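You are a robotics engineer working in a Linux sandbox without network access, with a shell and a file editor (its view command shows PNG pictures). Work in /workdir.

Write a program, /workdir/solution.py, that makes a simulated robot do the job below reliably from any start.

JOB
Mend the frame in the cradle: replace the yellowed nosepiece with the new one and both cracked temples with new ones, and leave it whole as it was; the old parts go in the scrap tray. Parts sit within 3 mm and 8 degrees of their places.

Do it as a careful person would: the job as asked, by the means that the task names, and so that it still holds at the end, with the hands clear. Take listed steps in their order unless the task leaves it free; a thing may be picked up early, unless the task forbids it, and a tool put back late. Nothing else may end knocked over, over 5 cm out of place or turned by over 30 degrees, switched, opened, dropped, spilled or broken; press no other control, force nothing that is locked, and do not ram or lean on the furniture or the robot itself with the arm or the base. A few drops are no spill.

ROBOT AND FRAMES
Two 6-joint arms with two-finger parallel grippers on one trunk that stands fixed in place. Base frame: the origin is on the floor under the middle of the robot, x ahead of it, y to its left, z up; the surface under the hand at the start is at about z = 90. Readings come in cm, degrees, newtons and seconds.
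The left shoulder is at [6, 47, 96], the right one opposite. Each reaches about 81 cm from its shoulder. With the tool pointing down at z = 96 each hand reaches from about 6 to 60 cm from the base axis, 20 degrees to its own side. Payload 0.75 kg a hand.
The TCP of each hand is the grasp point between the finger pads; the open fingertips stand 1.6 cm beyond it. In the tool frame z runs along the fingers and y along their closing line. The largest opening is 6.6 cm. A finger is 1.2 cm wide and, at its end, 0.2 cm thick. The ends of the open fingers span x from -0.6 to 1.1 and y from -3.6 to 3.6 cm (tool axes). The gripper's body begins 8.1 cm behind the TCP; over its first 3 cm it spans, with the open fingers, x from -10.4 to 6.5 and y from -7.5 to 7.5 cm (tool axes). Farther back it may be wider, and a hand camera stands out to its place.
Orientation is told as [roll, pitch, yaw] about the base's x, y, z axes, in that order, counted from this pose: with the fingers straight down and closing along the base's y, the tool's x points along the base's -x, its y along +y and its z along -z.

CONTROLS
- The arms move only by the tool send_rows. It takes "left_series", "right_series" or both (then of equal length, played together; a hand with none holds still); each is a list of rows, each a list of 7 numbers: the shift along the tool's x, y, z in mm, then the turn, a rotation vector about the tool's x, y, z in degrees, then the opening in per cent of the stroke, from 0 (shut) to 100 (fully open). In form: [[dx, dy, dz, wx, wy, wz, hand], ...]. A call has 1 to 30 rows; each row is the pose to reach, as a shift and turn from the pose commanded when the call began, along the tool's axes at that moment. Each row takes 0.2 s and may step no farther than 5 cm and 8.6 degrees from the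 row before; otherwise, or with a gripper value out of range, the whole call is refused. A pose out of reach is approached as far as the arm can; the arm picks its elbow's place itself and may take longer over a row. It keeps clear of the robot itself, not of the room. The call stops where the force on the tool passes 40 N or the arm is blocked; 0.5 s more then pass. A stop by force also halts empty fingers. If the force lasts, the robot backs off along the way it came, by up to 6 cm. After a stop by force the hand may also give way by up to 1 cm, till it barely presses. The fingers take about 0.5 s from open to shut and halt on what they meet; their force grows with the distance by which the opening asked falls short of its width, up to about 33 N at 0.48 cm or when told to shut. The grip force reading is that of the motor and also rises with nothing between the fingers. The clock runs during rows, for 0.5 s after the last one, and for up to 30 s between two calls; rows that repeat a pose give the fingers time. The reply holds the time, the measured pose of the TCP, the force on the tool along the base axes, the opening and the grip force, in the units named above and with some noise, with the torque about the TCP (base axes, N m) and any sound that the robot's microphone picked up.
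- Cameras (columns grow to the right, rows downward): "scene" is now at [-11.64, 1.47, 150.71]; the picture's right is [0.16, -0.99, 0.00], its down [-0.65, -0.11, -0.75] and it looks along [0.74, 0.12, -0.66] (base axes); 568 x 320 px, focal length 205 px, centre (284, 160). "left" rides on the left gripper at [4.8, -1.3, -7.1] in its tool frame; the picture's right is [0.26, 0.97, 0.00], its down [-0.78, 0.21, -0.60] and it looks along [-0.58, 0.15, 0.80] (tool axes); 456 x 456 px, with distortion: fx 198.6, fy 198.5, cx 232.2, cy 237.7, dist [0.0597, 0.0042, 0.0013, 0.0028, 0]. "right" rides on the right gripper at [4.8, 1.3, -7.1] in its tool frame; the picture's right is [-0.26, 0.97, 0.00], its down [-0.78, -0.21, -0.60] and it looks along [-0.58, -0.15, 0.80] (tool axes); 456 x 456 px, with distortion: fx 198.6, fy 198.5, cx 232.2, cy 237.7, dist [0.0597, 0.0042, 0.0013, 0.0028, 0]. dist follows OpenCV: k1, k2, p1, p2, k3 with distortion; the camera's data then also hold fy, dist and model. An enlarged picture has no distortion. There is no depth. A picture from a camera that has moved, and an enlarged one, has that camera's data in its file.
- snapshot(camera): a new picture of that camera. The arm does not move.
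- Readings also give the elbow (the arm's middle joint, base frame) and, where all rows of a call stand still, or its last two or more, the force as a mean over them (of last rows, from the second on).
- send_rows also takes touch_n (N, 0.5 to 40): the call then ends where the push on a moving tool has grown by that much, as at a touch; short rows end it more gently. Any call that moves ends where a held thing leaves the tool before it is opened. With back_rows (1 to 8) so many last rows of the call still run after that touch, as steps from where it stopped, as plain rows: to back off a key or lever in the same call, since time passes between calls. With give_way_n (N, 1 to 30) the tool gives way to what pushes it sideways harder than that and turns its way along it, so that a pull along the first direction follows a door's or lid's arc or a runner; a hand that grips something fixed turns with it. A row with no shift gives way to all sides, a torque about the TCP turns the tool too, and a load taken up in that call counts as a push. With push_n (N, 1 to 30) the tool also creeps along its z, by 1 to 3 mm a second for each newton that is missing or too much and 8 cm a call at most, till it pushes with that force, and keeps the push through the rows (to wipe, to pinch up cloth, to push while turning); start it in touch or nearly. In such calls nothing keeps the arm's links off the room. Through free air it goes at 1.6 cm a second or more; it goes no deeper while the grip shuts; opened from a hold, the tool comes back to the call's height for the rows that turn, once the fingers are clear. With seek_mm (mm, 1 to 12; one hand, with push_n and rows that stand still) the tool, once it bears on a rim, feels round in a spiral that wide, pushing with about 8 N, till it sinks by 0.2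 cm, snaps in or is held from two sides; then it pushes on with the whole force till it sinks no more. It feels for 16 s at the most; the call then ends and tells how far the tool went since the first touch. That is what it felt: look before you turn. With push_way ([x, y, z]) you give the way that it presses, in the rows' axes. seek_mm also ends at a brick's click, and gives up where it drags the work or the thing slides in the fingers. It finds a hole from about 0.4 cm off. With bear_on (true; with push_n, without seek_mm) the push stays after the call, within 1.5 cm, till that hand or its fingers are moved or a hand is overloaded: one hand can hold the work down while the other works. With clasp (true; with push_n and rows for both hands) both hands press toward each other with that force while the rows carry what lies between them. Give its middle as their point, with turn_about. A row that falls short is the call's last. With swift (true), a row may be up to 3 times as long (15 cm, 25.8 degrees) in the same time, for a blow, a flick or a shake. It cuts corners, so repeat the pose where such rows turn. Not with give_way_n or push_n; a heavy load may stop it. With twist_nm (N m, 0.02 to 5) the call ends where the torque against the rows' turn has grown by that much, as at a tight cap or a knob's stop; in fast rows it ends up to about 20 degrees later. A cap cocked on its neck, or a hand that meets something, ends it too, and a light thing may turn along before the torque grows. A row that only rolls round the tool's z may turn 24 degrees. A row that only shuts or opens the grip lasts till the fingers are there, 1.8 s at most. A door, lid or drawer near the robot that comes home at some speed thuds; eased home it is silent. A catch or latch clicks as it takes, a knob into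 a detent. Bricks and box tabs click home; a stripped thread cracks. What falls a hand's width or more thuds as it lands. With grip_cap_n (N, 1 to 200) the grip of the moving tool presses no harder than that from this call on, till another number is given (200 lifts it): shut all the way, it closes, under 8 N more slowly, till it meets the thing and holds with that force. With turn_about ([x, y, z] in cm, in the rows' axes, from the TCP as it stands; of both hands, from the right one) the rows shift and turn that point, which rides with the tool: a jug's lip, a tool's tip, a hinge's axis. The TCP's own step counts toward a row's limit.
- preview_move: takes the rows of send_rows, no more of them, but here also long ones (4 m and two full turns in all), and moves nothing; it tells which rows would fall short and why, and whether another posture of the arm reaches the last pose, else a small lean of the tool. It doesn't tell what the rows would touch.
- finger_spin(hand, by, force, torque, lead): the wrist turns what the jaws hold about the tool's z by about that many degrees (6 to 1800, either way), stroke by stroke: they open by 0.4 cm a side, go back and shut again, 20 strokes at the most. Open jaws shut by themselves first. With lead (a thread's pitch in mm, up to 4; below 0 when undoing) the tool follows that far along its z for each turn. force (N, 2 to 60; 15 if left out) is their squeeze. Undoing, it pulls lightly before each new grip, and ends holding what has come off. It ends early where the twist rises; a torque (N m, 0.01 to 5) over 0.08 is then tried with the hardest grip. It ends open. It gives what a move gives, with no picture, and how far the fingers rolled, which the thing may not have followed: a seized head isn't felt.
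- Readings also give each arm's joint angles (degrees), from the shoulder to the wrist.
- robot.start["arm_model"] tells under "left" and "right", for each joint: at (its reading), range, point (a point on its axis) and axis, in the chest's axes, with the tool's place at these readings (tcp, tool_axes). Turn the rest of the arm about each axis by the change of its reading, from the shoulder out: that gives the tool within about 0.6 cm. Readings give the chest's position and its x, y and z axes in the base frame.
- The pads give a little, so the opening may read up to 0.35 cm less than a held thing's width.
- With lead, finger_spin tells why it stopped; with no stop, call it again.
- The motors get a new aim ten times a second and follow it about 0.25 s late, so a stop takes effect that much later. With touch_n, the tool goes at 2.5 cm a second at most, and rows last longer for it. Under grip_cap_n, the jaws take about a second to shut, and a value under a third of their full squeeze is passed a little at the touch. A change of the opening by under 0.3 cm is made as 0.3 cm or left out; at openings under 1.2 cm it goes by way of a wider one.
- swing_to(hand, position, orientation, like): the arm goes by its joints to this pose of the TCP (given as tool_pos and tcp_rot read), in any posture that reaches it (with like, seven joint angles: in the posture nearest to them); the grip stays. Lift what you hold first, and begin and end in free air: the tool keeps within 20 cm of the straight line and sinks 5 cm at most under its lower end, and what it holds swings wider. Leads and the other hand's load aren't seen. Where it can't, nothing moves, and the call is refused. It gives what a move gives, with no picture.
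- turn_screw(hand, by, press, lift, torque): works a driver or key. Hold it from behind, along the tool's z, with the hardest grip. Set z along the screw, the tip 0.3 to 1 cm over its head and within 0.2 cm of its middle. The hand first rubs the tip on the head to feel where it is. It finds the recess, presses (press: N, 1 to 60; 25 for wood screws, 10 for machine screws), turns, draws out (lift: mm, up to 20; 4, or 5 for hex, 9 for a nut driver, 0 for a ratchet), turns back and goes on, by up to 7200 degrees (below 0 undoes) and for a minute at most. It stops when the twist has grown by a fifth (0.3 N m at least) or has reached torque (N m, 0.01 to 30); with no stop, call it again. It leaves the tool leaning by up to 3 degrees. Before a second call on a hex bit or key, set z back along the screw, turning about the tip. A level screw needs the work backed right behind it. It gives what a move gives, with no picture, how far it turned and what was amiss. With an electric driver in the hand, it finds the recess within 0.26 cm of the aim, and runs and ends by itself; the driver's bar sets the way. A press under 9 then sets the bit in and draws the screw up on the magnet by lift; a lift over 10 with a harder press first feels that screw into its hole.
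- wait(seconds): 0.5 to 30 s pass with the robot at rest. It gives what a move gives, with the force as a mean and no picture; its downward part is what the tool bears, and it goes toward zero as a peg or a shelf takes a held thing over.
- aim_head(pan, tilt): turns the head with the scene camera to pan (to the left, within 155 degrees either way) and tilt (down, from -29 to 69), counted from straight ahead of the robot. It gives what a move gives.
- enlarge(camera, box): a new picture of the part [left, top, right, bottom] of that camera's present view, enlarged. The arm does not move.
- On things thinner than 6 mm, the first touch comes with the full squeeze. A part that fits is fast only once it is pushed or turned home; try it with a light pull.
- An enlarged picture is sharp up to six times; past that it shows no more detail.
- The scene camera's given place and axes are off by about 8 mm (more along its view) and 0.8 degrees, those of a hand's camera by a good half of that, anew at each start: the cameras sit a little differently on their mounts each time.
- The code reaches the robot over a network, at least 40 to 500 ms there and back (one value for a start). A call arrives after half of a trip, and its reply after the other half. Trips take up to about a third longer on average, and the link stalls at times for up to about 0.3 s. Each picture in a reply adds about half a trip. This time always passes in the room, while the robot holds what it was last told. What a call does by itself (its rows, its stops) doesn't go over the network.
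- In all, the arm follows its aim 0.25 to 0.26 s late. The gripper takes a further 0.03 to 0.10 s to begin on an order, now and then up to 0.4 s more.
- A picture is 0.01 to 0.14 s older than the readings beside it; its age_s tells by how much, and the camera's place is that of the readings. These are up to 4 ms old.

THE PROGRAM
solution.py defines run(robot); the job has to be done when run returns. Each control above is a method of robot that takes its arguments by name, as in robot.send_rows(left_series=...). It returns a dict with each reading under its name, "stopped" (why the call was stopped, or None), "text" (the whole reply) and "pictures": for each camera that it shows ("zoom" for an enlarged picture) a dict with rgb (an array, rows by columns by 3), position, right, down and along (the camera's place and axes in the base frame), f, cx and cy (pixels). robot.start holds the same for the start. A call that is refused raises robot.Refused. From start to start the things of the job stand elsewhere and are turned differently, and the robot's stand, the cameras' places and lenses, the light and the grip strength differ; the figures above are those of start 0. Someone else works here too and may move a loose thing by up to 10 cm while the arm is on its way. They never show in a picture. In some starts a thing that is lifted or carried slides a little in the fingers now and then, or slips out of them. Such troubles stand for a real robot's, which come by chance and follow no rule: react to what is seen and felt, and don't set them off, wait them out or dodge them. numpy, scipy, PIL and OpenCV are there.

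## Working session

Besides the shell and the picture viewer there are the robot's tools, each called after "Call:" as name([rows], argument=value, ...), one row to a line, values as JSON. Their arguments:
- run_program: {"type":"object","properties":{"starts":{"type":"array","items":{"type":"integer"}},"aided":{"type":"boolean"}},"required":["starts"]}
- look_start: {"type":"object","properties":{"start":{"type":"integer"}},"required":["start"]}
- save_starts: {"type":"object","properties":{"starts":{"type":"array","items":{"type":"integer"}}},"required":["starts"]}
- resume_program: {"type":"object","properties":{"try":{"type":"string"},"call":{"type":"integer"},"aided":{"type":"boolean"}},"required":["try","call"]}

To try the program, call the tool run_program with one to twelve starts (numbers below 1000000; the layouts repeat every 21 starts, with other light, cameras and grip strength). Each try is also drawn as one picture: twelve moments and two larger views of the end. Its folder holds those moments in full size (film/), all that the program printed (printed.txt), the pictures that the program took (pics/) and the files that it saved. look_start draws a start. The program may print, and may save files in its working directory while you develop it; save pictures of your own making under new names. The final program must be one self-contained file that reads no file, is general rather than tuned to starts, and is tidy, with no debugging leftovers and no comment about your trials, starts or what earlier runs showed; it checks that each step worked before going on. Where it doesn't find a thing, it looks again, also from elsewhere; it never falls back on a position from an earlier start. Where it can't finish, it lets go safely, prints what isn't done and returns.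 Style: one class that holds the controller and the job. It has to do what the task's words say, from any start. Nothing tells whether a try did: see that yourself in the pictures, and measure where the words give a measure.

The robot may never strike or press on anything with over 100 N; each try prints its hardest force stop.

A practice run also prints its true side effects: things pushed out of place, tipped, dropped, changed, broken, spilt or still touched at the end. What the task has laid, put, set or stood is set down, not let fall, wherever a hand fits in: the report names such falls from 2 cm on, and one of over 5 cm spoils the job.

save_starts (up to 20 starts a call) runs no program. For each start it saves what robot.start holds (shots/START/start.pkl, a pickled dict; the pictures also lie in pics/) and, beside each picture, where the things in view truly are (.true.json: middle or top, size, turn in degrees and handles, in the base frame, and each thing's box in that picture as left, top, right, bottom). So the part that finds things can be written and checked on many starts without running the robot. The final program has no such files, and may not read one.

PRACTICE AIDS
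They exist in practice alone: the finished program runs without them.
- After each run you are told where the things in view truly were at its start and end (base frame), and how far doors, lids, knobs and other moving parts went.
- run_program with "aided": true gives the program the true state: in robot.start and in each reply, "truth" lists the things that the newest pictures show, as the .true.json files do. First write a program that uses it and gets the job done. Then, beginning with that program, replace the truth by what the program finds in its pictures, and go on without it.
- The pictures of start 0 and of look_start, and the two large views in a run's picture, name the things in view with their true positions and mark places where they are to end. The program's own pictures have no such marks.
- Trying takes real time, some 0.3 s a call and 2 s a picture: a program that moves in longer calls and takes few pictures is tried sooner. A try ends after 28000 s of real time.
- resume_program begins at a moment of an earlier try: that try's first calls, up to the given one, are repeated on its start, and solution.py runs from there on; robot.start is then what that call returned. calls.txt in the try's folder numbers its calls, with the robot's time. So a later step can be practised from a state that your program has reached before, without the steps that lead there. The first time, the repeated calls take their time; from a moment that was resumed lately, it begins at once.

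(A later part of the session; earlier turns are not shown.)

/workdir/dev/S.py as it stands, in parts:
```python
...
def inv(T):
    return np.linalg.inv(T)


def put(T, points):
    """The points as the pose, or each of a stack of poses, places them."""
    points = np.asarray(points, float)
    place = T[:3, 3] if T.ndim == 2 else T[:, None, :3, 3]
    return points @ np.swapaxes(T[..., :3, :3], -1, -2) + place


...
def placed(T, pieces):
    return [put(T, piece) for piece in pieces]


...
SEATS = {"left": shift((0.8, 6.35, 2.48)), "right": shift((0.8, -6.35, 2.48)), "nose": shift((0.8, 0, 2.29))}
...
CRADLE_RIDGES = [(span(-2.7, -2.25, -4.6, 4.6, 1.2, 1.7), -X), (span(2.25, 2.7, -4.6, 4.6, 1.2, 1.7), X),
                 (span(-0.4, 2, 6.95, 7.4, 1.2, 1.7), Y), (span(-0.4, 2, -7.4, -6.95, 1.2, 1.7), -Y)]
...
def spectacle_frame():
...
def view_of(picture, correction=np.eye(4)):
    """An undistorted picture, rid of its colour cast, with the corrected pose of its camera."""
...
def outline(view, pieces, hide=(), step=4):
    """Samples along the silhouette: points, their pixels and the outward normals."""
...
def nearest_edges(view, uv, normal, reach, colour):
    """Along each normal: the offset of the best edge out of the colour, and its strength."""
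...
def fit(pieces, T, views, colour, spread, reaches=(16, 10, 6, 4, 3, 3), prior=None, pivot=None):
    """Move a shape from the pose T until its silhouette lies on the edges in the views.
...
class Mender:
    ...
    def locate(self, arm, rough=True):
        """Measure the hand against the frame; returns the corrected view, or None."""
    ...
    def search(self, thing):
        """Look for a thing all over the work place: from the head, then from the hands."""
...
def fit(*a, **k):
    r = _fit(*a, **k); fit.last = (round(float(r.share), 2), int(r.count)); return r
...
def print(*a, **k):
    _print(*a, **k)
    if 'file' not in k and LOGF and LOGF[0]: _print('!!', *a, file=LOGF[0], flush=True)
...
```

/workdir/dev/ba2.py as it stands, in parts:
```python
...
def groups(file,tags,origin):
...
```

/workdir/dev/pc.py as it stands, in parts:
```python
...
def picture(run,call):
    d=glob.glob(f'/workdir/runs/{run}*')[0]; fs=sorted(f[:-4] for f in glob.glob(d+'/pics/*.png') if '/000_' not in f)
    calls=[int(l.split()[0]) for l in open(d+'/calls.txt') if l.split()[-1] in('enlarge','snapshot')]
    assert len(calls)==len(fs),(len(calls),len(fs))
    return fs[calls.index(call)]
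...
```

```bash
cd /workdir; sed -n '/PULL yellowed/,/slipped/p' runs/048_start160/log.txt | cut -c1-200; echo ------; sed -n '/slipped/,$p' runs/048_start160/log.txt | head -30 | cut -c1-200
```

```text
PULL yellowed nosepiece left (41.4 0.2 92.6 | -103 40 0) hold (42.3 -3.2 91.7 | 47 41 39) lever 1.8 gap 1.6 score 1.0
  travel 121 left (41.8 2.1 97.4 | -103 40 0)
  locate 122 left True (0.94, 543) [0.   0.07 0.02]
  travel 123 left (26.0 38.0 116.4 | -45 10 0)
  travel 124 right (39.6 -6.0 96.3 | 47 41 39)
  locate 125 right True (0.76, 324) [0.13 0.07 0.14]
  travel 126 right (42.3 -3.2 94.0 | 47 41 39)
   >> 130 stopped in row 4 (right hand): the force on the tool changed by as much as was asked; the commanded pose now lies on the row's line, as far along as the tool got
   >> 131 stopped in row 3 (right hand): the force on the tool changed by as much as was asked; the commanded pose now lies on the row's line, as far along as the tool got
  touch 131 [0.23 0.32 0.36]
    bear 132 right -10 [ 0.   -0.03 -0.01] [-0.9, -1.0, 11.6]
  travel 133 left (41.9 2.4 95.3 | -103 40 0)
  locate 134 left True (0.91, 559) [-0.1  -0.09  0.05]
  trim 139 [0.11] -> [-0.11 -0.   -0.1 ]
  gripped 140 2.11 [ 0.04  0.04 -0.06]
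    bear 141 right -12 [-0.02 -0.01 -0.01] [-2.6, -2.9, 12.5]
    bear 142 left 4 [ 0.    0.   -0.01] [-3.7, 3.6, -2.5]
    bear 143 right -16 [-0.02 -0.02  0.  ] [-4.0, -2.8, 16.4]
    bear 144 left 6 [-0. -0. -0.] [-7.9, 7.1, -8.6]
    bear 145 right -19 [-0.04 -0.01 -0.  ] [0.6, 2.0, 24.1]
   >> 146 heard: pop
   >> 146 stopped in row 2 (left hand): the held thing left the tool; the commanded pose is now the measured one
    bear 146 left 8 [ 0.11 -0.38  1.07] [-1.7, 0.3, -0.9]
!! the yellowed nosepiece slipped out of the left hand
------
!! the yellowed nosepiece slipped out of the left hand
    bear 148 left 0 [0.01 0.   0.04] [-0.4, 0.0, -4.7]
    bear 151 right 0 [0.6  0.79 3.65] [0.2, 0.1, -5.5]
  travel 154 left (26.0 38.0 116.4 | -45 10 0)
  travel 155 right (26.0 -38.0 116.4 | 45 10 -0)
  note 156 yellowed nosepiece False 0.00 0 None
  note 157 yellowed nosepiece False 0.00 0 None
  note 158 yellowed nosepiece False 0.00 0 None
  note 159 yellowed nosepiece False 0.00 0 None
  note 160 yellowed nosepiece False 0.00 0 None
  note 161 yellowed nosepiece False 0.00 0 None
  note 162 yellowed nosepiece False 0.00 0 None
  note 163 yellowed nosepiece False 0.00 0 None
  note 164 yellowed nosepiece False 0.00 0 None
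  note 165 yellowed nosepiece False 0.00 0 None
  note 166 yellowed nosepiece False 0.00 0 None
  travel 167 right (42.8 -8.9 109.7 | 60 30 180)
  note 169 yellowed nosepiece False 0.00 0 None
  travel 170 right (34.0 -12.6 118.8 | 90 30 180)
  note 171 yellowed nosepiece False 0.00 0 None
  travel 172 right (42.8 -20.7 109.7 | 60 30 180)
  note 173 yellowed nosepiece False 0.00 0 None
  travel 174 right (28.4 -20.7 109.7 | 60 30 180)
  note 175 yellowed nosepiece False 0.00 0 None
  travel 176 right (26.0 -38.0 116.4 | 45 10 -0)
  travel 178 left (34.9 6.3 107.8 | 30 40 180)
  note 179 yellowed nosepiece False 0.00 0 None
  travel 180 left (23.3 7.9 109.7 | 30 30 180)
  note 181 yellowed nosepiece False 0.00 0 None
  travel 182 left (26.0 38.0 116.4 | -45 10 0)
```

```bash
cd /workdir; cat dev/pc.py; ls runs/048_start160/pics | sed -n 1,400p | tr '\n' ' ' | cut -c1-2500; sed -n '138,150p' runs/048_start160/calls.txt | cut -c1-220
```

```text
import sys,glob
def picture(run,call):
    d=glob.glob(f'/workdir/runs/{run}*')[0]; fs=sorted(f[:-4] for f in glob.glob(d+'/pics/*.png') if '/000_' not in f)
    calls=[int(l.split()[0]) for l in open(d+'/calls.txt') if l.split()[-1] in('enlarge','snapshot')]
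    assert len(calls)==len(fs),(len(calls),len(fs))
    return fs[calls.index(call)]
if __name__=='__main__':
    from mont import mont
    cs=sys.argv[4:]; mont([picture(sys.argv[1],int(c))+'.png' for c in cs],'/tmp/m.png',int(sys.argv[2]),float(sys.argv[3]),cs)
000_left.json 000_left.png 000_right.json 000_right.png 000_scene.json 000_scene.png 001_zoom.json 001_zoom.png 002_zoom.json 002_zoom.png 007_scene.json 007_scene.png 008_zoom.json 008_zoom.png 009_zoom.json 009_zoom.png 010_zoom.json 010_zoom.png 011_zoom.json 011_zoom.png 012_zoom.json 012_zoom.png 013_zoom.json 013_zoom.png 014_zoom.json 014_zoom.png 015_zoom.json 015_zoom.png 016_zoom.json 016_zoom.png 017_zoom.json 017_zoom.png 018_zoom.json 018_zoom.png 019_zoom.json 019_zoom.png 022_zoom.json 022_zoom.png 027_zoom.json 027_zoom.png 034_zoom.json 034_zoom.png 041_zoom.json 041_zoom.png 055_zoom.json 055_zoom.png 070_right.json 070_right.png 073_right.json 073_right.png 080_zoom.json 080_zoom.png 091_zoom.json 091_zoom.png 092_zoom.json 092_zoom.png 093_zoom.json 093_zoom.png 096_zoom.json 096_zoom.png 101_zoom.json 101_zoom.png 110_zoom.json 110_zoom.png 125_right.json 125_right.png 128_right.json 128_right.png 134_zoom.json 134_zoom.png 144_zoom.json 144_zoom.png 145_zoom.json 145_zoom.png 146_zoom.json 146_zoom.png 150_zoom.json 150_zoom.png 153_zoom.json 153_zoom.png 163_zoom.json 163_zoom.png 188_zoom.json 188_zoom.png 189_zoom.json 189_zoom.png 190_zoom.json 190_zoom.png 191_zoom.json 191_zoom.png 192_zoom.json 192_zoom.png 193_zoom.json 193_zoom.png 194_zoom.json 194_zoom.png 195_zoom.json 195_zoom.png 196_zoom.json 196_zoom.png 197_zoom.json 197_zoom.png 198_zoom.json 198_zoom.png 201_zoom.json 201_zoom.png 203_zoom.json 203_zoom.png 206_zoom.json 206_zoom.png 208_zoom.json 208_zoom.png 213_zoom.json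 213_zoom.png 215_zoom.json 215_zoom.png 218_zoom.json 218_zoom.png 220_zoom.json 220_zoom.png 224_zoom.json 224_zoom.png 226_zoom.json 226_zoom.png 232_zoom.json 232_zoom.png 233_zoom.json 233_zoom.png 234_zoom.json 234_zoom.png 235_zoom.json 235_zoom.png 236_zoom.json 236_zoom.png 237_zoom.json 237_zoom.png 238_zoom.json 238_zoom.png 239_zoom.json 239_zoom.png 240_zoom.json 240_zoom.png 241_zoom.json 241_zoom.png 242_zoom.json 242_zoom.png 246_zoom.json 246_zoom.png 248_zoom.json 248_zoom.png 250_zoom.json 250_zoom.png 252_zoom.json 252_zoom.png 257_zoom.json 257_zoom.png 259_zoom.json 259_zoom.png 262_zoom.json 262_zoom.png 264_zoom.json 264_zoom.png 268_zoom.json 268_zoom.png 270_zoom.json 270_zoom.png 276_zoom.json 276_zoom.png 277_zoom.json 277_zoom.png 278_zoom.json 278_zoom.png 279_zoom.json 279_zoom.png 280_zoom.json 280_zoom.png 281_zoom.json 281_zoom.png 282_zoom.json 282_zoom.png 283_zoom.json 283_zoom.png 284_zoom.json 284_zoom.png 28
138 251.4 s send_rows
139 252.3 s send_rows
140 253.6 s send_rows
141 254.6 s send_rows
142 255.7 s send_rows
143 256.7 s send_rows
144 257.8 s send_rows
145 258.8 s send_rows
146 260.3 s send_rows
147 261.4 s send_rows
148 262.6 s send_rows
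149 264.3 s send_rows
150 265.7 s send_rows
```

```bash
cd /workdir/dev; python3 pc.py 048_start160 2 1.2 122 125 134 156; cp /tmp/m.png /tmp/m1.png; ls ../runs/048_start160/film
```

```text
00_0s.png
01_26s.png
02_63s.png
03_88s.png
04_126s.png
05_167s.png
06_236s.png
07_294s.png
08_412s.png
09_515s.png
10_671s.png
11_726s.png
```

View /tmp/m1.png

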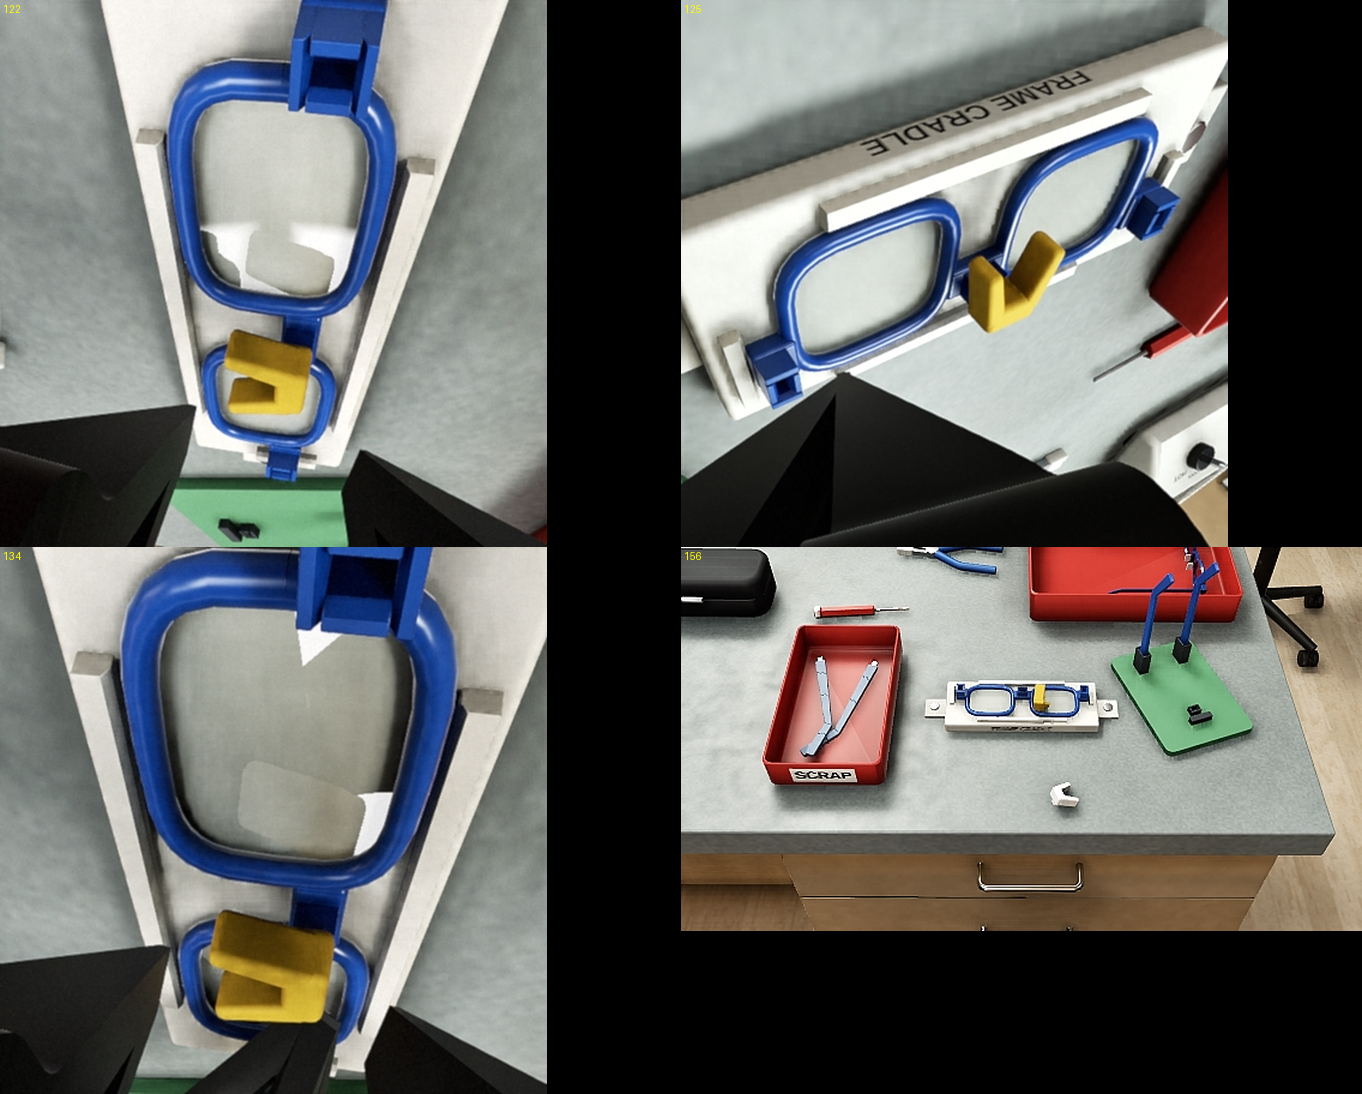

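View /workdir/runs/048_start160/film.png

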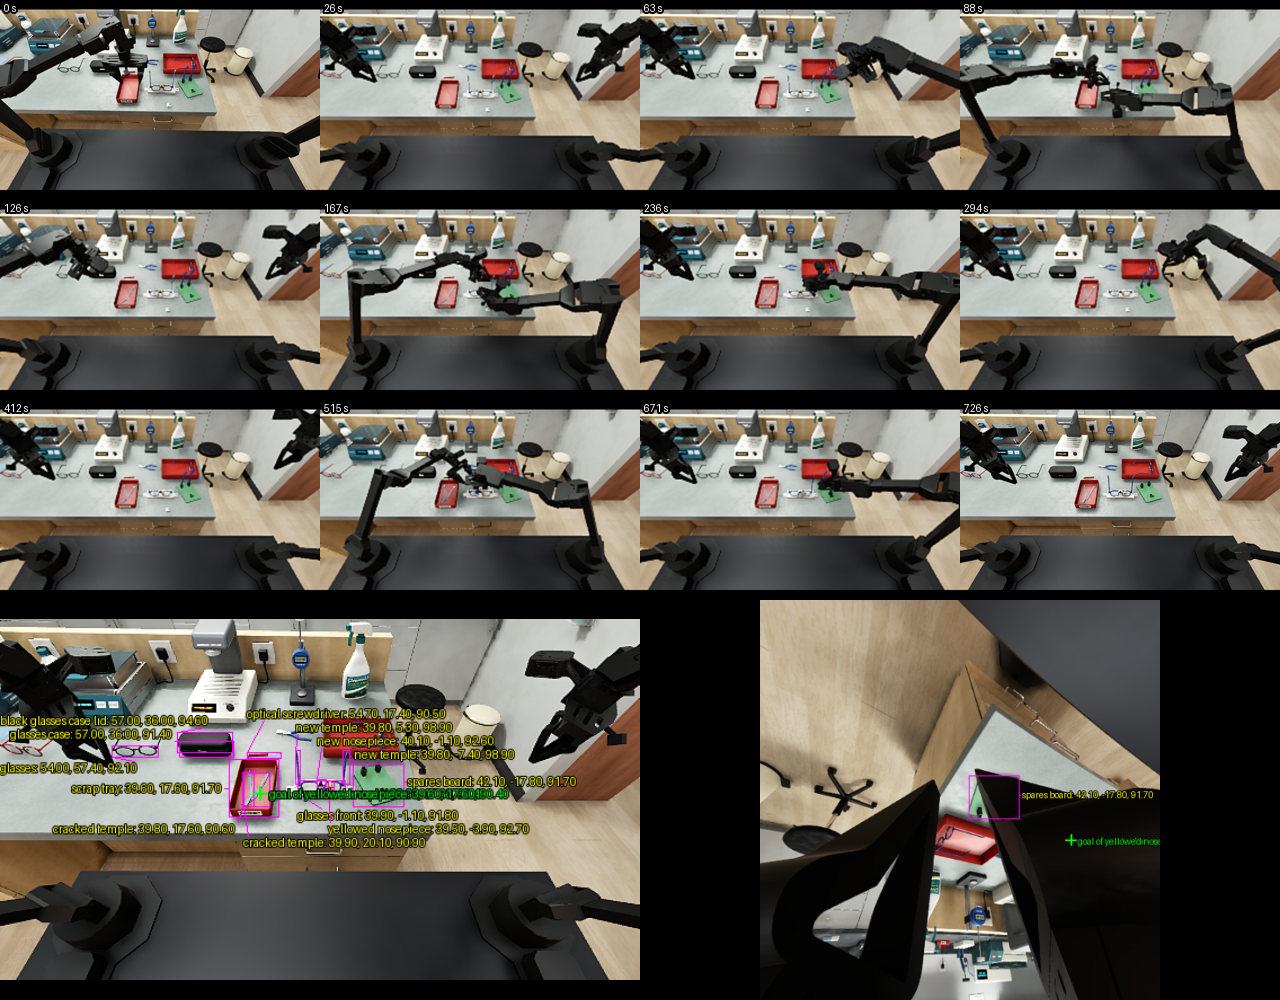

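```bash
cd /workdir; cat src/c_vision.py
```

```text
# ------------------------------------------------------------------------------ pictures


def view_of(picture, correction=np.eye(4)):
    """An undistorted picture, rid of its colour cast, with the corrected pose of its camera."""
    axes = np.stack([picture["right"], picture["down"], picture["along"]], 1)
    T = correction @ pose(Rotation.from_matrix(axes).as_matrix(), picture["position"])
    image = cv2.GaussianBlur(picture["rgb"].astype("f4"), (0, 0), 0.8)
    some = image[::4, ::4].reshape(-1, 3)
    grey = some[(some.min(1) > 0.75 * some.max(1)) & (some.min(1) > 70) & (some.max(1) < 245)]
    if len(grey) > 500:
        image *= np.median(grey.mean(1, keepdims=True) / grey, 0)
    return Bag(T=T, image=image, size=np.array(image.shape[1::-1]), f=picture["f"],
               centre=np.array([picture["cx"], picture["cy"]], float), masks={}, hide=[], from_head=False)


def pixels(view, points):
    local = put(inv(view.T), points)
    return local[..., :2] / np.maximum(local[..., 2:], 0.3) * view.f + view.centre


def rays(view, uv):
    uv = (np.asarray(uv, float) - view.centre) / view.f
    ray = np.concatenate([uv, np.ones(uv.shape[:-1] + (1,))], -1) @ view.T[:3, :3].T
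    return ray / length(ray)[..., None]


def on_level(view, uv, z):
    """Where the pixels' rays meet a level plane."""
    ray = rays(view, uv)
    return view.T[:3, 3] + ray * (z - view.T[2, 3]) / ray[..., 2:]


def brighter(view):
    """The brightness of each pixel over that of the unshaded bench round it; only small things stand out."""
    grey = view.image.min(2)
    cm = int(np.clip(view.f / (view.T[2, 3] - BENCH), 3, 60))
    opened = cv2.morphologyEx(grey, cv2.MORPH_OPEN, np.ones((2 * cm + 1, 2 * cm + 1), "u1"))
    bench = percentile_filter(cv2.resize(grey, 2 * view.size // cm, interpolation=cv2.INTER_AREA), 80, 15)
    return grey / (np.maximum(opened, cv2.resize(bench, view.size)) + 1)


def mask(view, colour):
    """How well each pixel has the colour, from 0 to 1."""
    if colour not in view.masks:
        r, g, b = np.moveaxis(view.image, 2, 0)
        most, least = view.image.max(2), view.image.min(2)
        share = {
            "blue": lambda: ((b - np.maximum(r, g)) / (b + 12) - 0.19) / 0.16,
            "pale blue": lambda: (0.16 - np.abs((b - r) / (b + 12) - 0.24)) / 0.06,
            "green": lambda: ((g - np.maximum(r, b)) / (g + 12) - 0.10) / 0.08,
            "red": lambda: ((r - np.maximum(g, b)) / (r + 12) - 0.30) / 0.15,
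            "yellow": lambda: ((np.minimum(r, 1.3 * g) - b) / (r + 12) - 0.45) / 0.15,
            "black": lambda: (75 - most) / 20,
            "white": lambda: np.minimum((brighter(view) - 1.07) / 0.15, (least / (most + 1) - 0.65) / 0.1),
        }[colour]()
        view.masks[colour] = np.clip(share, 0, 1).astype("f4")
    return view.masks[colour]


def sample(image, uv):
    uv = np.asarray(uv, "f4")
    return cv2.remap(image, uv[..., 0], uv[..., 1], cv2.INTER_LINEAR, borderMode=cv2.BORDER_REPLICATE)


def cover(view, pieces, scale=1):
    """The pixels that convex pieces cover."""
    canvas = np.zeros(np.round(view.size[::-1] * scale).astype(int), "u1")
    for piece in pieces:
        if ((piece - view.T[:3, 3]) @ view.T[:3, 2]).min() > 0.5:
            hull = cv2.convexHull(((pixels(view, piece) + 0.5) * scale - 0.5).astype("f4"))
            cv2.fillConvexPoly(canvas, np.round(hull * 16).astype("i4"), 1, shift=4)
    return canvas


def outline(view, pieces, hide=(), step=4):
    """Samples along the silhouette: points, their pixels and the outward normals."""
    found = [np.zeros((0, 7))]
    for piece in pieces:
        depth = (piece - view.T[:3, 3]) @ view.T[:3, 2]
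        uv = pixels(view, piece)
        if depth.min() < 0.5 or (uv.max(0) < 0).any() or (uv.min(0) > view.size).any():
            continue
        a = cv2.convexHull(uv.astype("f4"), returnPoints=False)[:, 0]
        b = np.roll(a, -1)
        side = length(uv[b] - uv[a]) + 1e-9
        way = np.r_[0, np.cumsum(side)]
        along = np.arange(step / 2, way[-1], step)
        i = np.searchsorted(way, along) - 1
        a, b, t = a[i], b[i], ((along - way[i]) / side[i])[:, None]
        deep = t * depth[a, None] / (t * depth[a, None] + (1 - t) * depth[b, None])
        normal = (uv[b] - uv[a])[:, ::-1] * (1, -1) / side[i, None]
        found.append(np.c_[piece[a] + deep * (piece[b] - piece[a]), uv[a] + t * (uv[b] - uv[a]), normal])
    found = np.concatenate(found)
    found = found[((found[:, 3:5] > 3) & (found[:, 3:5] < view.size - 4)).all(1)]
    u, v = np.round(found[:, 3:5] + 2 * found[:, 5:]).astype(int).T
    covered = cover(view, pieces) | cv2.dilate(cover(view, hide), np.ones((7, 7), "u1"))
    return np.split(found[covered[v, u] == 0], (3, 5), axis=1)


def nearest_edges(view, uv, normal, reach, colour):
    """Along each normal: the offset of the best edge out of the colour, and its strength."""
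    steps = np.arange(-int(reach) - 5, int(reach) + 6.0)
    line = uv[:, None] + steps[:, None] * normal[:, None]
    seen = sample(view.image, line)
    slope = np.zeros(seen.shape[:2])
    slope[:, 1:-1] = length(seen[:, 2:] - seen[:, :-2])
    strength = slope / (slope + 25) * ((line > 0) & (line < view.size - 1)).all(2)
    if colour:
        share = sample(mask(view, colour), line)
        strength[:, 3:-3] *= np.clip(share[:, :-6] - share[:, 6:], 0, 1)
    nearness = np.exp(-0.5 * (steps / max(0.8 * reach, 1.5)) ** 2)
    rows = np.arange(len(uv))
    best = (strength * nearness)[:, 5:-5].argmax(1) + 5
    weight = strength[rows, best]
    best += slope[rows[:, None], best[:, None] + np.arange(-2, 3)].argmax(1) - 2
    around = best[:, None] + np.arange(-2, 3)
    peak = np.maximum(slope[rows[:, None], around] - 0.5 * slope[rows, best, None], 0) + 1e-6
    return (peak * steps[around]).sum(1) / peak.sum(1), np.where(weight > 0.15, weight, 0)


def fit(pieces, T, views, colour, spread, reaches=(16, 10, 6, 4, 3, 3), prior=None, pivot=None):
    """Move a shape from the pose T until its silhouette lies on the edges in the views.

    Spread tells how far (three shifts, three turns) it may be from the prior pose.  Returns the
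    pose, the share and number of silhouette samples matched, and the covariance about the pivot.
    """
    prior = T if prior is None else prior
    pivot = np.concatenate(pieces).mean(0) if pivot is None else pivot
    for reach in reaches:
        middle, terms = put(T, pivot), []
        for view in views:
            points, uv, normal = outline(view, placed(T, pieces), view.hide)
            if len(points):
                local = put(inv(view.T), points)
                across = np.c_[normal, -(normal * local[:, :2]).sum(1) / local[:, 2]]
                gain = view.f / local[:, 2:] * across @ view.T[:3, :3].T
                terms.append(np.c_[gain, np.radians(np.cross(points - middle, gain)),
                                   np.c_[nearest_edges(view, uv, normal, reach, colour)]])
        if not terms:
            return Bag(T=T, share=0, count=0, crispness=0)
        terms = np.concatenate(terms)
        J, offset, weight = terms[:, :6], terms[:, 6], terms[:, 7]
        back = np.r_[put(prior, pivot) - middle, angle(prior @ inv(T))]
        spring = np.diag((6 + reach ** 2 / 2) / np.square(spread))
        step = np.zeros(6)
        for width in (1, 0.6, 0.4, 0.3, 0.3):
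            w = weight / (1 + ((offset - J @ step) / max(0.7, reach * width)) ** 2)
            step = np.linalg.solve(J.T @ (J * w[:, None]) + spring, J.T @ (w * offset) + spring @ back)
        T = shift(middle + step[:3]) @ pose(turn(step[3:])) @ shift(-middle) @ T
    matched = (weight > 0) & (np.abs(offset - J @ step) < 1.5)
    doubt = np.linalg.inv(J[matched].T @ J[matched] / 9 + np.diag(1 / np.square(spread)))
    return Bag(T=T, share=matched.mean(), count=matched.sum(), crispness=(weight * matched).mean(), doubt=doubt)


def slide(pieces, trials, view, colour, reach):
    """Rough search: each trial pose swung about the camera to cover the colour; the best first."""
    scale = 0.35
    border = int(reach * scale) + 1
    field = (mask(view, colour) - 0.25) * (1 - cover(view, view.hide))
    field = np.pad(cv2.resize(field, tuple(np.round(view.size * scale).astype(int)), interpolation=cv2.INTER_AREA), border)
    eye, found = view.T[:3, 3], []
    for T in trials:
        stencil = cover(view, placed(T, pieces), scale).astype("f4")
        _, score, _, at = cv2.minMaxLoc(cv2.matchTemplate(field, stencil, cv2.TM_CCORR))
        uv = np.clip(pixels(view, put(T, np.concatenate(pieces).mean(0))), 0, view.size)
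        swing = turn(np.degrees(np.cross(rays(view, uv), rays(view, uv + (np.array(at) - border) / scale))))
        found.append((score / np.sqrt(stencil.sum() + 1), shift(eye) @ pose(swing) @ shift(-eye) @ T))
    return [T for _, T in sorted(found, key=lambda item: -item[0])]


def near_and_far(view, T, middle, rolls=(-6, -3, 0, 3, 6), scales=(0.9, 0.95, 1, 1.05, 1.1)):
    """Trial poses that are rolled about, and moved along, the line of sight."""
    eye = view.T[:3, 3]
    return [shift(eye + (middle - eye) * far) @ pose(about((middle - eye) / length(middle - eye), roll))
            @ shift(-middle) @ T for roll, far in product(rolls, scales)]


def lying(thing, rest, yaw, point):
    """The pose of a thing that rests on the bench with its middle over the point."""
    T = pose(about(Z, yaw)) @ rest
    return shift(np.r_[(point - put(T, thing.marks.mean(0)))[:2], BENCH]) @ T


def grounded(view, thing, rest, T):
    """The resting pose that looks most like T."""
    middle, spin = thing.marks.mean(0), (T @ inv(rest))[:3, :3]
    point = on_level(view, pixels(view, put(T, middle)), BENCH + put(rest, middle)[2])
    return lying(thing, rest, heading(spin[:2, 0] + spin[1::-1, 1] * (1, -1)), point)


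def edge_colour(thing):
    """White is too like the bench to tell edges by."""
    return None if thing.colour == "white" else thing.colour


def worth(seen):
    return seen.share * min(seen.count, 40)


def refit(view, thing, rest, T, spread):
    """Fit a resting thing.  The head tells its distance badly, so there it is set back on the bench."""
    twist = 0.05 if thing.place == "board" else 10 * spread
    seen = fit(thing.shape, T, [view], edge_colour(thing), (spread, spread, 1 if view.from_head else 0.3, 1, 1, twist))
    seen.rest, seen.T = rest, grounded(view, thing, rest, seen.T) if view.from_head else seen.T
    if not edge_colour(thing):      # the bench's grain makes faint edges anywhere
        seen.share = min(seen.share, 1.2 * seen.crispness)
    return seen


def fit_in_holder(view, part):
    """Fit a temple on the board together with the holders, since a shank alone tells its distance badly."""
    holders = placed(inv(HOLDERS[part.seat]), HOLDER_SHAPES)
    whole = holders + [np.maximum(piece, (-9, -9, holders[0][:, 2].max())) for piece in part.shape[:2]]
    starts = [part.at, *slide(part.shape[:2], [part.at], view, part.colour, view.f / 10)]
    seen = max((fit(whole, T, [view], None, (0.7, 0.7, 0.5, 1.5, 1.5, 2), (24, 16, 10, 6, 4, 3), part.at)
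                for T in starts), key=worth)
    view.hide += placed(seen.T, holders)
    return refit(view, part, part.rest, seen.T, 0.15) if seen.share > 0.65 else Bag(share=0, count=0)


def match(view, thing, point, reach):
    """The best fit of a thing that lies within reach of a point; once handled, it may rest in any way."""
    reach = reach * view.f / length(point - view.T[:3, 3])
    return max((refit(view, thing, rest, grounded(view, thing, rest, T), 1) for rest in thing.rests[:None if thing.handled else 1]
                for T in slide(thing.shape, [lying(thing, rest, yaw, point) for yaw in thing.yaws],
                               view, thing.colour, reach)[:5]), key=worth)


def miscoloured(part, T, views, seat):
    """How much of a temple's end isn't blue where its shank would be, or is blue where its peg would be."""
    wrong, whole = 0, 1
    above_mouth = np.clip(put(inv(T), seat[:3, 3])[2], -part.peg, 0)
    for view in views:
        shank, peg = (cover(view, [put(T, np.c_[piece[:, :2], np.clip(piece[:, 2], above_mouth, 1)])]) for piece in part.shape[::2])
        seen, blue = 1 - cover(view, view.hide), mask(view, part.colour)
        wrong += (seen * np.where(shank, 1 - blue, peg * blue)).sum()
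        whole += (seen * (shank | peg)).sum()
    return wrong / whole


def fit_held(part, hand, views, seat):
    """Fit a part that the hand holds; it is where it was, unless it fits clearly better having slid.

    The pads keep a temple from twisting, which is better than its glossy faces would show.
    """
    was, spread = hand @ part.in_hand, (0.3, 0.3, 0.3, 3, 3, 2) if part.top else (0.3, 0.3, 0.08, 3, 3, 0.02)

    def measure(up, across, pivot, reaches):
        T = hand @ shift(FINGERTIP) @ pose(about(Y, pivot)) @ shift(-FINGERTIP) @ part.in_hand
        T = shift(up * T[:3, 2] + across * np.cross(T[:3, 2], hand[:3, 1])) @ T
        seen = fit(part.shape[:-1], T, views, edge_colour(part), spread, reaches, pivot=0 * Z)
        seen = fit(part.shape, seen.T, views, None, spread, (5, 4, 3), prior=T, pivot=0 * Z)
        seen.wrong = 0 if part.top else miscoloured(part, seen.T, views, seat)
        sunk = max(seat[2, 3] - seen.T[2, 3] - 0.1, 0)
        seen.merit = seen.share - seen.wrong - sunk - 0.1 * length((seen.T - was)[:3, 3]) - 0.004 * abs(pivot)
        return seen

    fits = [measure(0, 0, 0, reaches) for reaches in ((12, 8, 5), (30, 20, 12, 8, 5))]
    if max(seen.merit for seen in fits) < 0.66:
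        fits += [measure(*slid, (24, 14, 8, 5)) for slid in grid(np.arange(-0.8, 1.3, 0.4), (-0.35, 0, 0.35), (-14, 0, 14)).T]
    return max(fits, key=lambda seen: seen.merit * np.sqrt(seen.count / seen.share if seen.share else 0))


def unexplained(view, colour):
    """The mask of a colour without what the things known account for."""
    return mask(view, colour) * (1 - cv2.dilate(cover(view, view.hide), np.ones((5, 5), "u1")))


def blobs(view, colour, radius, region):
    """The points of a region of the bench round which most of a colour shows, the likeliest first."""
    width = 0.4 * radius * view.f / length(region.mean(0) - view.T[:3, 3])
    found = unexplained(view, colour) * cover(view, [region])
    mass = cv2.GaussianBlur(found, (0, 0), width) - 0.7 * cv2.GaussianBlur(found, (0, 0), 2 * width)
    while mass.max() > 0.004:
        uv = cv2.minMaxLoc(mass)[3]
        cv2.circle(mass, uv, int(3 * width), 0, -1)
        yield on_level(view, uv, BENCH + 1)


def patches(view, colour):
    """The outlines, at the bench's level, of the sizeable patches of a colour; narrow black ones are shadows."""
    narrow = int(2.8 * view.f / length(on_level(view, view.size / 2, BENCH) - view.T[:3, 3])) if colour == "black" else 1
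    found = cv2.morphologyEx((unexplained(view, colour) > 0.5).astype("u1"), cv2.MORPH_CLOSE, np.ones((7, 7), "u1"))
    found = cv2.morphologyEx(found, cv2.MORPH_OPEN, np.ones((narrow | 1, narrow | 1), "u1"))
    outlines = [on_level(view, uv[:, 0], BENCH + 0.5)
                for uv in cv2.findContours(found, cv2.RETR_EXTERNAL, cv2.CHAIN_APPROX_SIMPLE)[0]]
    return [points for points in outlines if cv2.contourArea(cv2.convexHull(points[:, :2].astype("f4"))) > 5]
```

```bash
cd /workdir; sed -n '135,160p' runs/048_start153/log.txt | cut -c1-200; cd dev; python3 pc.py 048_start153 3 0.95 207 208 209 219 220 221 ; sed -n '205,226p' ../runs/048_start153/calls.txt | tr '\n' ';'
```

```text
  travel 188 left (45.6 17.9 96.2 | -18 0 164)
  locate 189 left True (0.87, 296) [-0.02  0.06  0.  ]
  travel 190 left (45.6 17.9 95.7 | -18 0 164)
  travel 191 right (34.5 13.2 98.9 | 25 60 -35)
  locate 193 left True (0.88, 314) [ 0.03 -0.04 -0.  ]
  locate 195 right False (0.52, 235) [0. 0. 0.]
  locate 196 right True (0.56, 206) [ 0.   -0.15  0.08]
  sight 197 True 0.56 223 w0.00 before [ 0.15 -0.19  2.45] now [ 0.18 -0.2   2.46] [-1.8 -1.6 -0. ]
  locate 199 left True (0.86, 285) [0.01 0.01 0.  ]
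  locate 201 right False (0.51, 231) [0. 0. 0.]
  locate 202 right True (0.57, 209) [ 0.   -0.04  0.04]
  sight 203 True 0.63 246 w0.00 before [0.06 0.03 1.63] now [ 0.04 -0.01  1.68] [0.7 0.2 0.3]
  locate 205 left True (0.83, 265) [-0.    0.02  0.01]
  locate 207 right False (0.41, 191) [0. 0. 0.]
  locate 208 right True (0.55, 205) [ 0.03 -0.01 -0.04]
  sight 209 True 0.69 278 w0.00 before [ 0.07 -0.19  0.81] now [ 0.06 -0.19  0.82] [ 1.8 -0.1 -0.7]
  trim 216 [0.2  0.09 0.08 0.08 0.14 0.07 0.05] -> [ 0.04 -0.09  1.16]
  locate 218 left True (0.84, 237) [-0.06  0.07 -0.01]
  locate 220 right False (0.45, 195) [0. 0. 0.]
  locate 221 right False (0.55, 193) [0. 0. 0.]
  sight 221 False None before [ 0.04 -0.06 -0.28] now [-0.02  0.02 -0.29] [ 2.5  0.6 -1. ]
  locate 222 left True (0.82, 239) [-0.    0.01  0.  ]
  locate 224 right False (0.44, 187) [0. 0. 0.]
  locate 225 right False (0.54, 192) [0. 0. 0.]
  sight 225 False None before [-0.02  0.02 -0.29] now [-0.02  0.02 -0.29] [ 2.5  0.6 -1.1]
!! the new nosepiece isn't seen well in the hand
205 327.7 s enlarge;206 327.9 s enlarge;207 328.1 s enlarge;208 328.4 s enlarge;209 328.8 s enlarge;210 329.8 s send_rows;211 330.7 s send_rows;212 331.5 s send_rows;213 332.3 s send_rows;214 333.1 s send_rows;215 333.9 s send_rows;216 334.7 s send_rows;217 336.1 s send_rows;218 336.2 s enlarge;219 336.5 s enlarge;220 336.6 s enlarge;221 336.9 s enlarge;222 337.3 s enlarge;223 337.6 s enlarge;224 337.7 s enlarge;225 338.0 s enlarge;226 339.5 s send_rows;
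```

View /tmp/m.png

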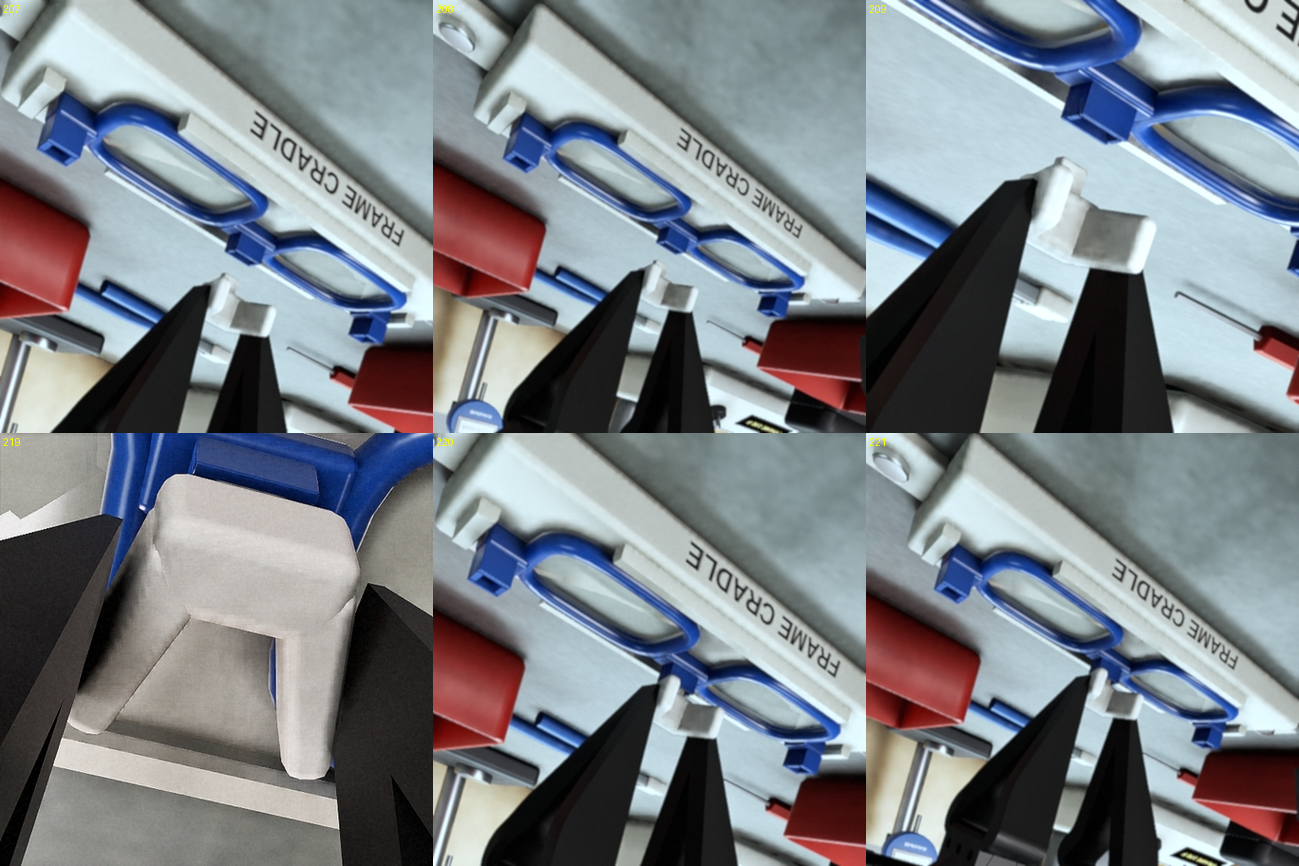

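View /workdir/runs/048_start153/sight209.jpg

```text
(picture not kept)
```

```bash
cd /workdir/dev; cat > v1.py <<'E'
import sys,pickle,glob
from S import *
from PIL import Image
def load(f):
    d=pickle.load(open(f,'rb'))
    vs=[]
    for v in d['views']:
        v=Bag(**v); v.image=cv2.imdecode(v.image,1).astype('f4'); vs.append(v)
    return d,vs
import json
from pc import picture
run,call=sys.argv[1],int(sys.argv[2]); held=sys.argv[3]
d,vs=load(glob.glob(f'../runs/{run}*/held{held}.pkl')[0])
p=picture(run,call); j=json.load(open(p+'.json')); j['rgb']=np.array(Image.open(p+'.png').convert('RGB'))
v=view_of(j); 
print(v.f, vs[1].f)
# same camera position, different aim?
print(v.T, vs[1].T)
v.T=vs[1].T.copy()
fr=spectacle_frame(); at=d['seat']@inv(SEATS['nose'])
ridges = [ridge for ridge, out in CRADLE_RIDGES if (put(inv(at), v.T[:3, 3]) - ridge[0]) @ out > 0]
v.hide=placed(at,ridges)
s=fit(fr.shape,at,[v],'blue',(1,1,1,3,3,3)); print(s.share,s.count, put(inv(at),v.T[:3,3]))
pts,uv,n=outline(v,placed(s.T,fr.shape),v.hide,2)
off,w=nearest_edges(v,uv,n,3,'blue')
im=cv2.resize(np.clip(v.image,0,255).astype('u1'),None,fx=3,fy=3,interpolation=cv2.INTER_CUBIC)
for u,o,ww in zip(uv,off,w):
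    cv2.circle(im,tuple(int(x) for x in (u+0.5)*3),1,(0,255,0) if ww>0 and abs(o)<1.5 else (255,0,0) if ww==0 else (255,255,0),-1)
Image.fromarray(im[150:1150]).save('/tmp/m.png')
E
python3 v1.py 048_start153 208 209
```

```text
532.3 1195.2
[[-0.58 -0.27  0.77 25.73]
 [ 0.76  0.17  0.63  9.32]
 [-0.3   0.95  0.1  99.46]
 [ 0.    0.    0.    1.  ]] [[-0.56 -0.25  0.79 27.11]
 [ 0.77  0.2   0.61  7.63]
 [-0.3   0.95  0.08 99.47]
 [ 0.    0.    0.    1.  ]]
0.555256064690027 206 [-17.92 -10.76   9.47]
```

View /tmp/m.png

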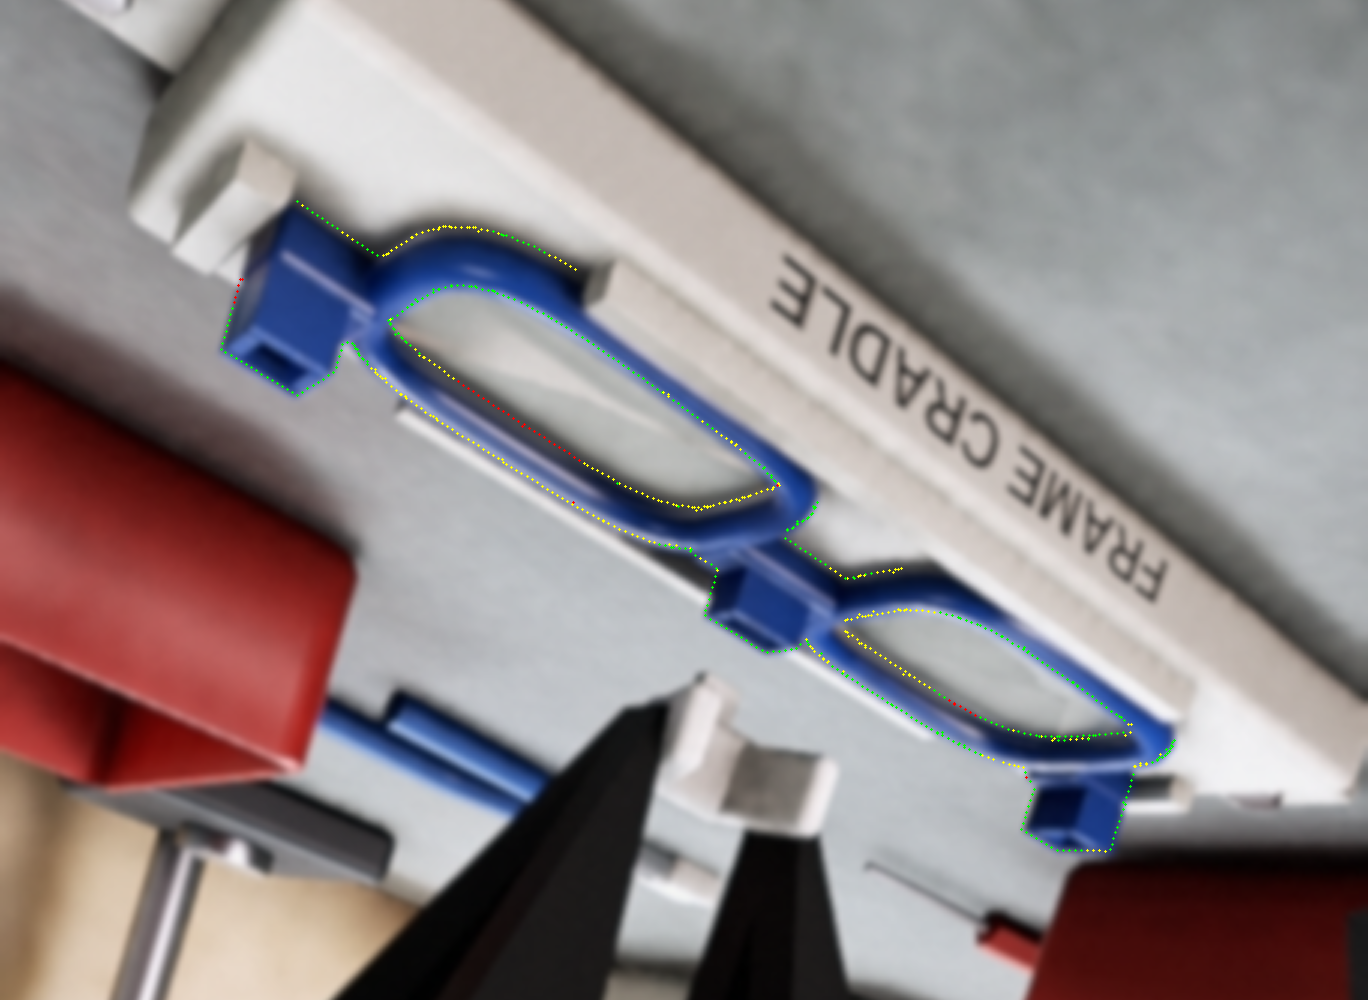

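```bash
cd /workdir; cat runs/04[0-8]*/log.txt | grep "  locate" | python3 -c "
import sys,re,numpy as np
r=[re.search(r'(True|False) \(([\d.]+), (\d+)\)',l).groups() for l in sys.stdin if re.search(r'(True|False) \(([\d.]+), (\d+)\)',l)]
s=np.array([float(x[1]) for x in r]); print(len(s)); print(np.histogram(s,np.arange(0,1.05,0.05))[0])
"; grep -c "locate.*False" runs/04[0-8]*/log.txt | grep -v ":0"; grep "locate.*False" runs/04[0-7]*/log.txt | cut -c1-110 | head -40
```

```text
2152
[  9   5  15   5  14   4  10   4   4  19  35  61  69 189 195 259 374 325
 428 128]
runs/040_start67/log.txt:2
runs/040_start68/log.txt:16
runs/040_start75/log.txt:4
runs/040_start76/log.txt:7
runs/040_start77/log.txt:3
runs/040_start79/log.txt:16
runs/040_start81/log.txt:2
runs/040_start82/log.txt:16
runs/041_start100/log.txt:16
runs/041_start84/log.txt:1
runs/041_start87/log.txt:1
runs/041_start89/log.txt:1
runs/041_start95/log.txt:16
runs/042_start105/log.txt:4
runs/042_start107/log.txt:1
runs/042_start111/log.txt:1
runs/042_start116/log.txt:1
runs/042_start117/log.txt:1
runs/042_start122/log.txt:5
runs/047_start106/log.txt:1
runs/047_start109/log.txt:2
runs/047_start131/log.txt:1
runs/047_start135/log.txt:1
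runs/047_start145/log.txt:2
runs/048_start153/log.txt:31
runs/048_start159/log.txt:2
runs/048_start160/log.txt:1
runs/048_start163/log.txt:1
runs/048_start165/log.txt:1
runs/048_start166/log.txt:1
runs/040_start67/log.txt:  locate 67 right False (0.53, 122) [0. 0. 0.]
runs/040_start67/log.txt:  locate 363 right False (0.04, 18) [0. 0. 0.]
runs/040_start68/log.txt:  locate 37 left False (0.44, 20) [0. 0. 0.]
runs/040_start68/log.txt:  locate 39 left False (0.58, 46) [0. 0. 0.]
runs/040_start68/log.txt:  locate 41 left False (0.68, 65) [0. 0. 0.]
runs/040_start68/log.txt:  locate 43 left False (0.67, 34) [0. 0. 0.]
runs/040_start68/log.txt:  locate 64 left False (0.84, 46) [0. 0. 0.]
runs/040_start68/log.txt:  locate 66 left False (0.63, 19) [0. 0. 0.]
runs/040_start68/log.txt:  locate 68 left False (0.0, 0) [0. 0. 0.]
runs/040_start68/log.txt:  locate 70 left False (0.5, 12) [0. 0. 0.]
runs/040_start68/log.txt:  locate 88 left False (0.62, 38) [0. 0. 0.]
runs/040_start68/log.txt:  locate 90 left False (0.74, 17) [0. 0. 0.]
runs/040_start68/log.txt:  locate 92 left False (0.44, 4) [0. 0. 0.]
runs/040_start68/log.txt:  locate 94 left False (0.57, 13) [0. 0. 0.]
runs/040_start68/log.txt:  locate 112 left False (0.64, 44) [0. 0. 0.]
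runs/040_start68/log.txt:  locate 114 left False (0.65, 24) [0. 0. 0.]
runs/040_start68/log.txt:  locate 116 left False (0.5, 4) [0. 0. 0.]
runs/040_start68/log.txt:  locate 118 left False (0.39, 9) [0. 0. 0.]
runs/040_start75/log.txt:  locate 74 left False (1.0, 28) [0. 0. 0.]
runs/040_start75/log.txt:  locate 76 left False (0.0, 0) [0. 0. 0.]
runs/040_start75/log.txt:  locate 78 left False (0.97, 74) [0. 0. 0.]
runs/040_start75/log.txt:  locate 80 left False (1.0, 65) [0. 0. 0.]
runs/040_start76/log.txt:  locate 37 left False (0.68, 72) [0. 0. 0.]
runs/040_start76/log.txt:  locate 73 left False (0.73, 41) [0. 0. 0.]
runs/040_start76/log.txt:  locate 75 left False (0.0, 0) [0. 0. 0.]
runs/040_start76/log.txt:  locate 77 left False (0.94, 30) [0. 0. 0.]
runs/040_start76/log.txt:  locate 79 left False (0.0, 0) [0. 0. 0.]
runs/040_start76/log.txt:  locate 246 left False (0.11, 49) [0. 0. 0.]
runs/040_start76/log.txt:  locate 247 left False (0.5, 160) [0. 0. 0.]
runs/040_start77/log.txt:  locate 23 right False (0.53, 167) [0. 0. 0.]
runs/040_start77/log.txt:  locate 41 left False (0.55, 182) [0. 0. 0.]
runs/040_start77/log.txt:  locate 167 right False (0.53, 239) [0. 0. 0.]
runs/040_start79/log.txt:  locate 36 left False (0.23, 57) [0. 0. 0.]
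runs/040_start79/log.txt:  locate 38 left False (0.23, 58) [0. 0. 0.]
runs/040_start79/log.txt:  locate 40 left False (0.11, 14) [0. 0. 0.]
runs/040_start79/log.txt:  locate 42 left False (0.2, 22) [0. 0. 0.]
runs/040_start79/log.txt:  locate 62 left False (0.15, 39) [0. 0. 0.]
runs/040_start79/log.txt:  locate 64 left False (0.46, 64) [0. 0. 0.]
runs/040_start79/log.txt:  locate 66 left False (0.19, 56) [0. 0. 0.]
runs/040_start79/log.txt:  locate 68 left False (0.38, 81) [0. 0. 0.]
```

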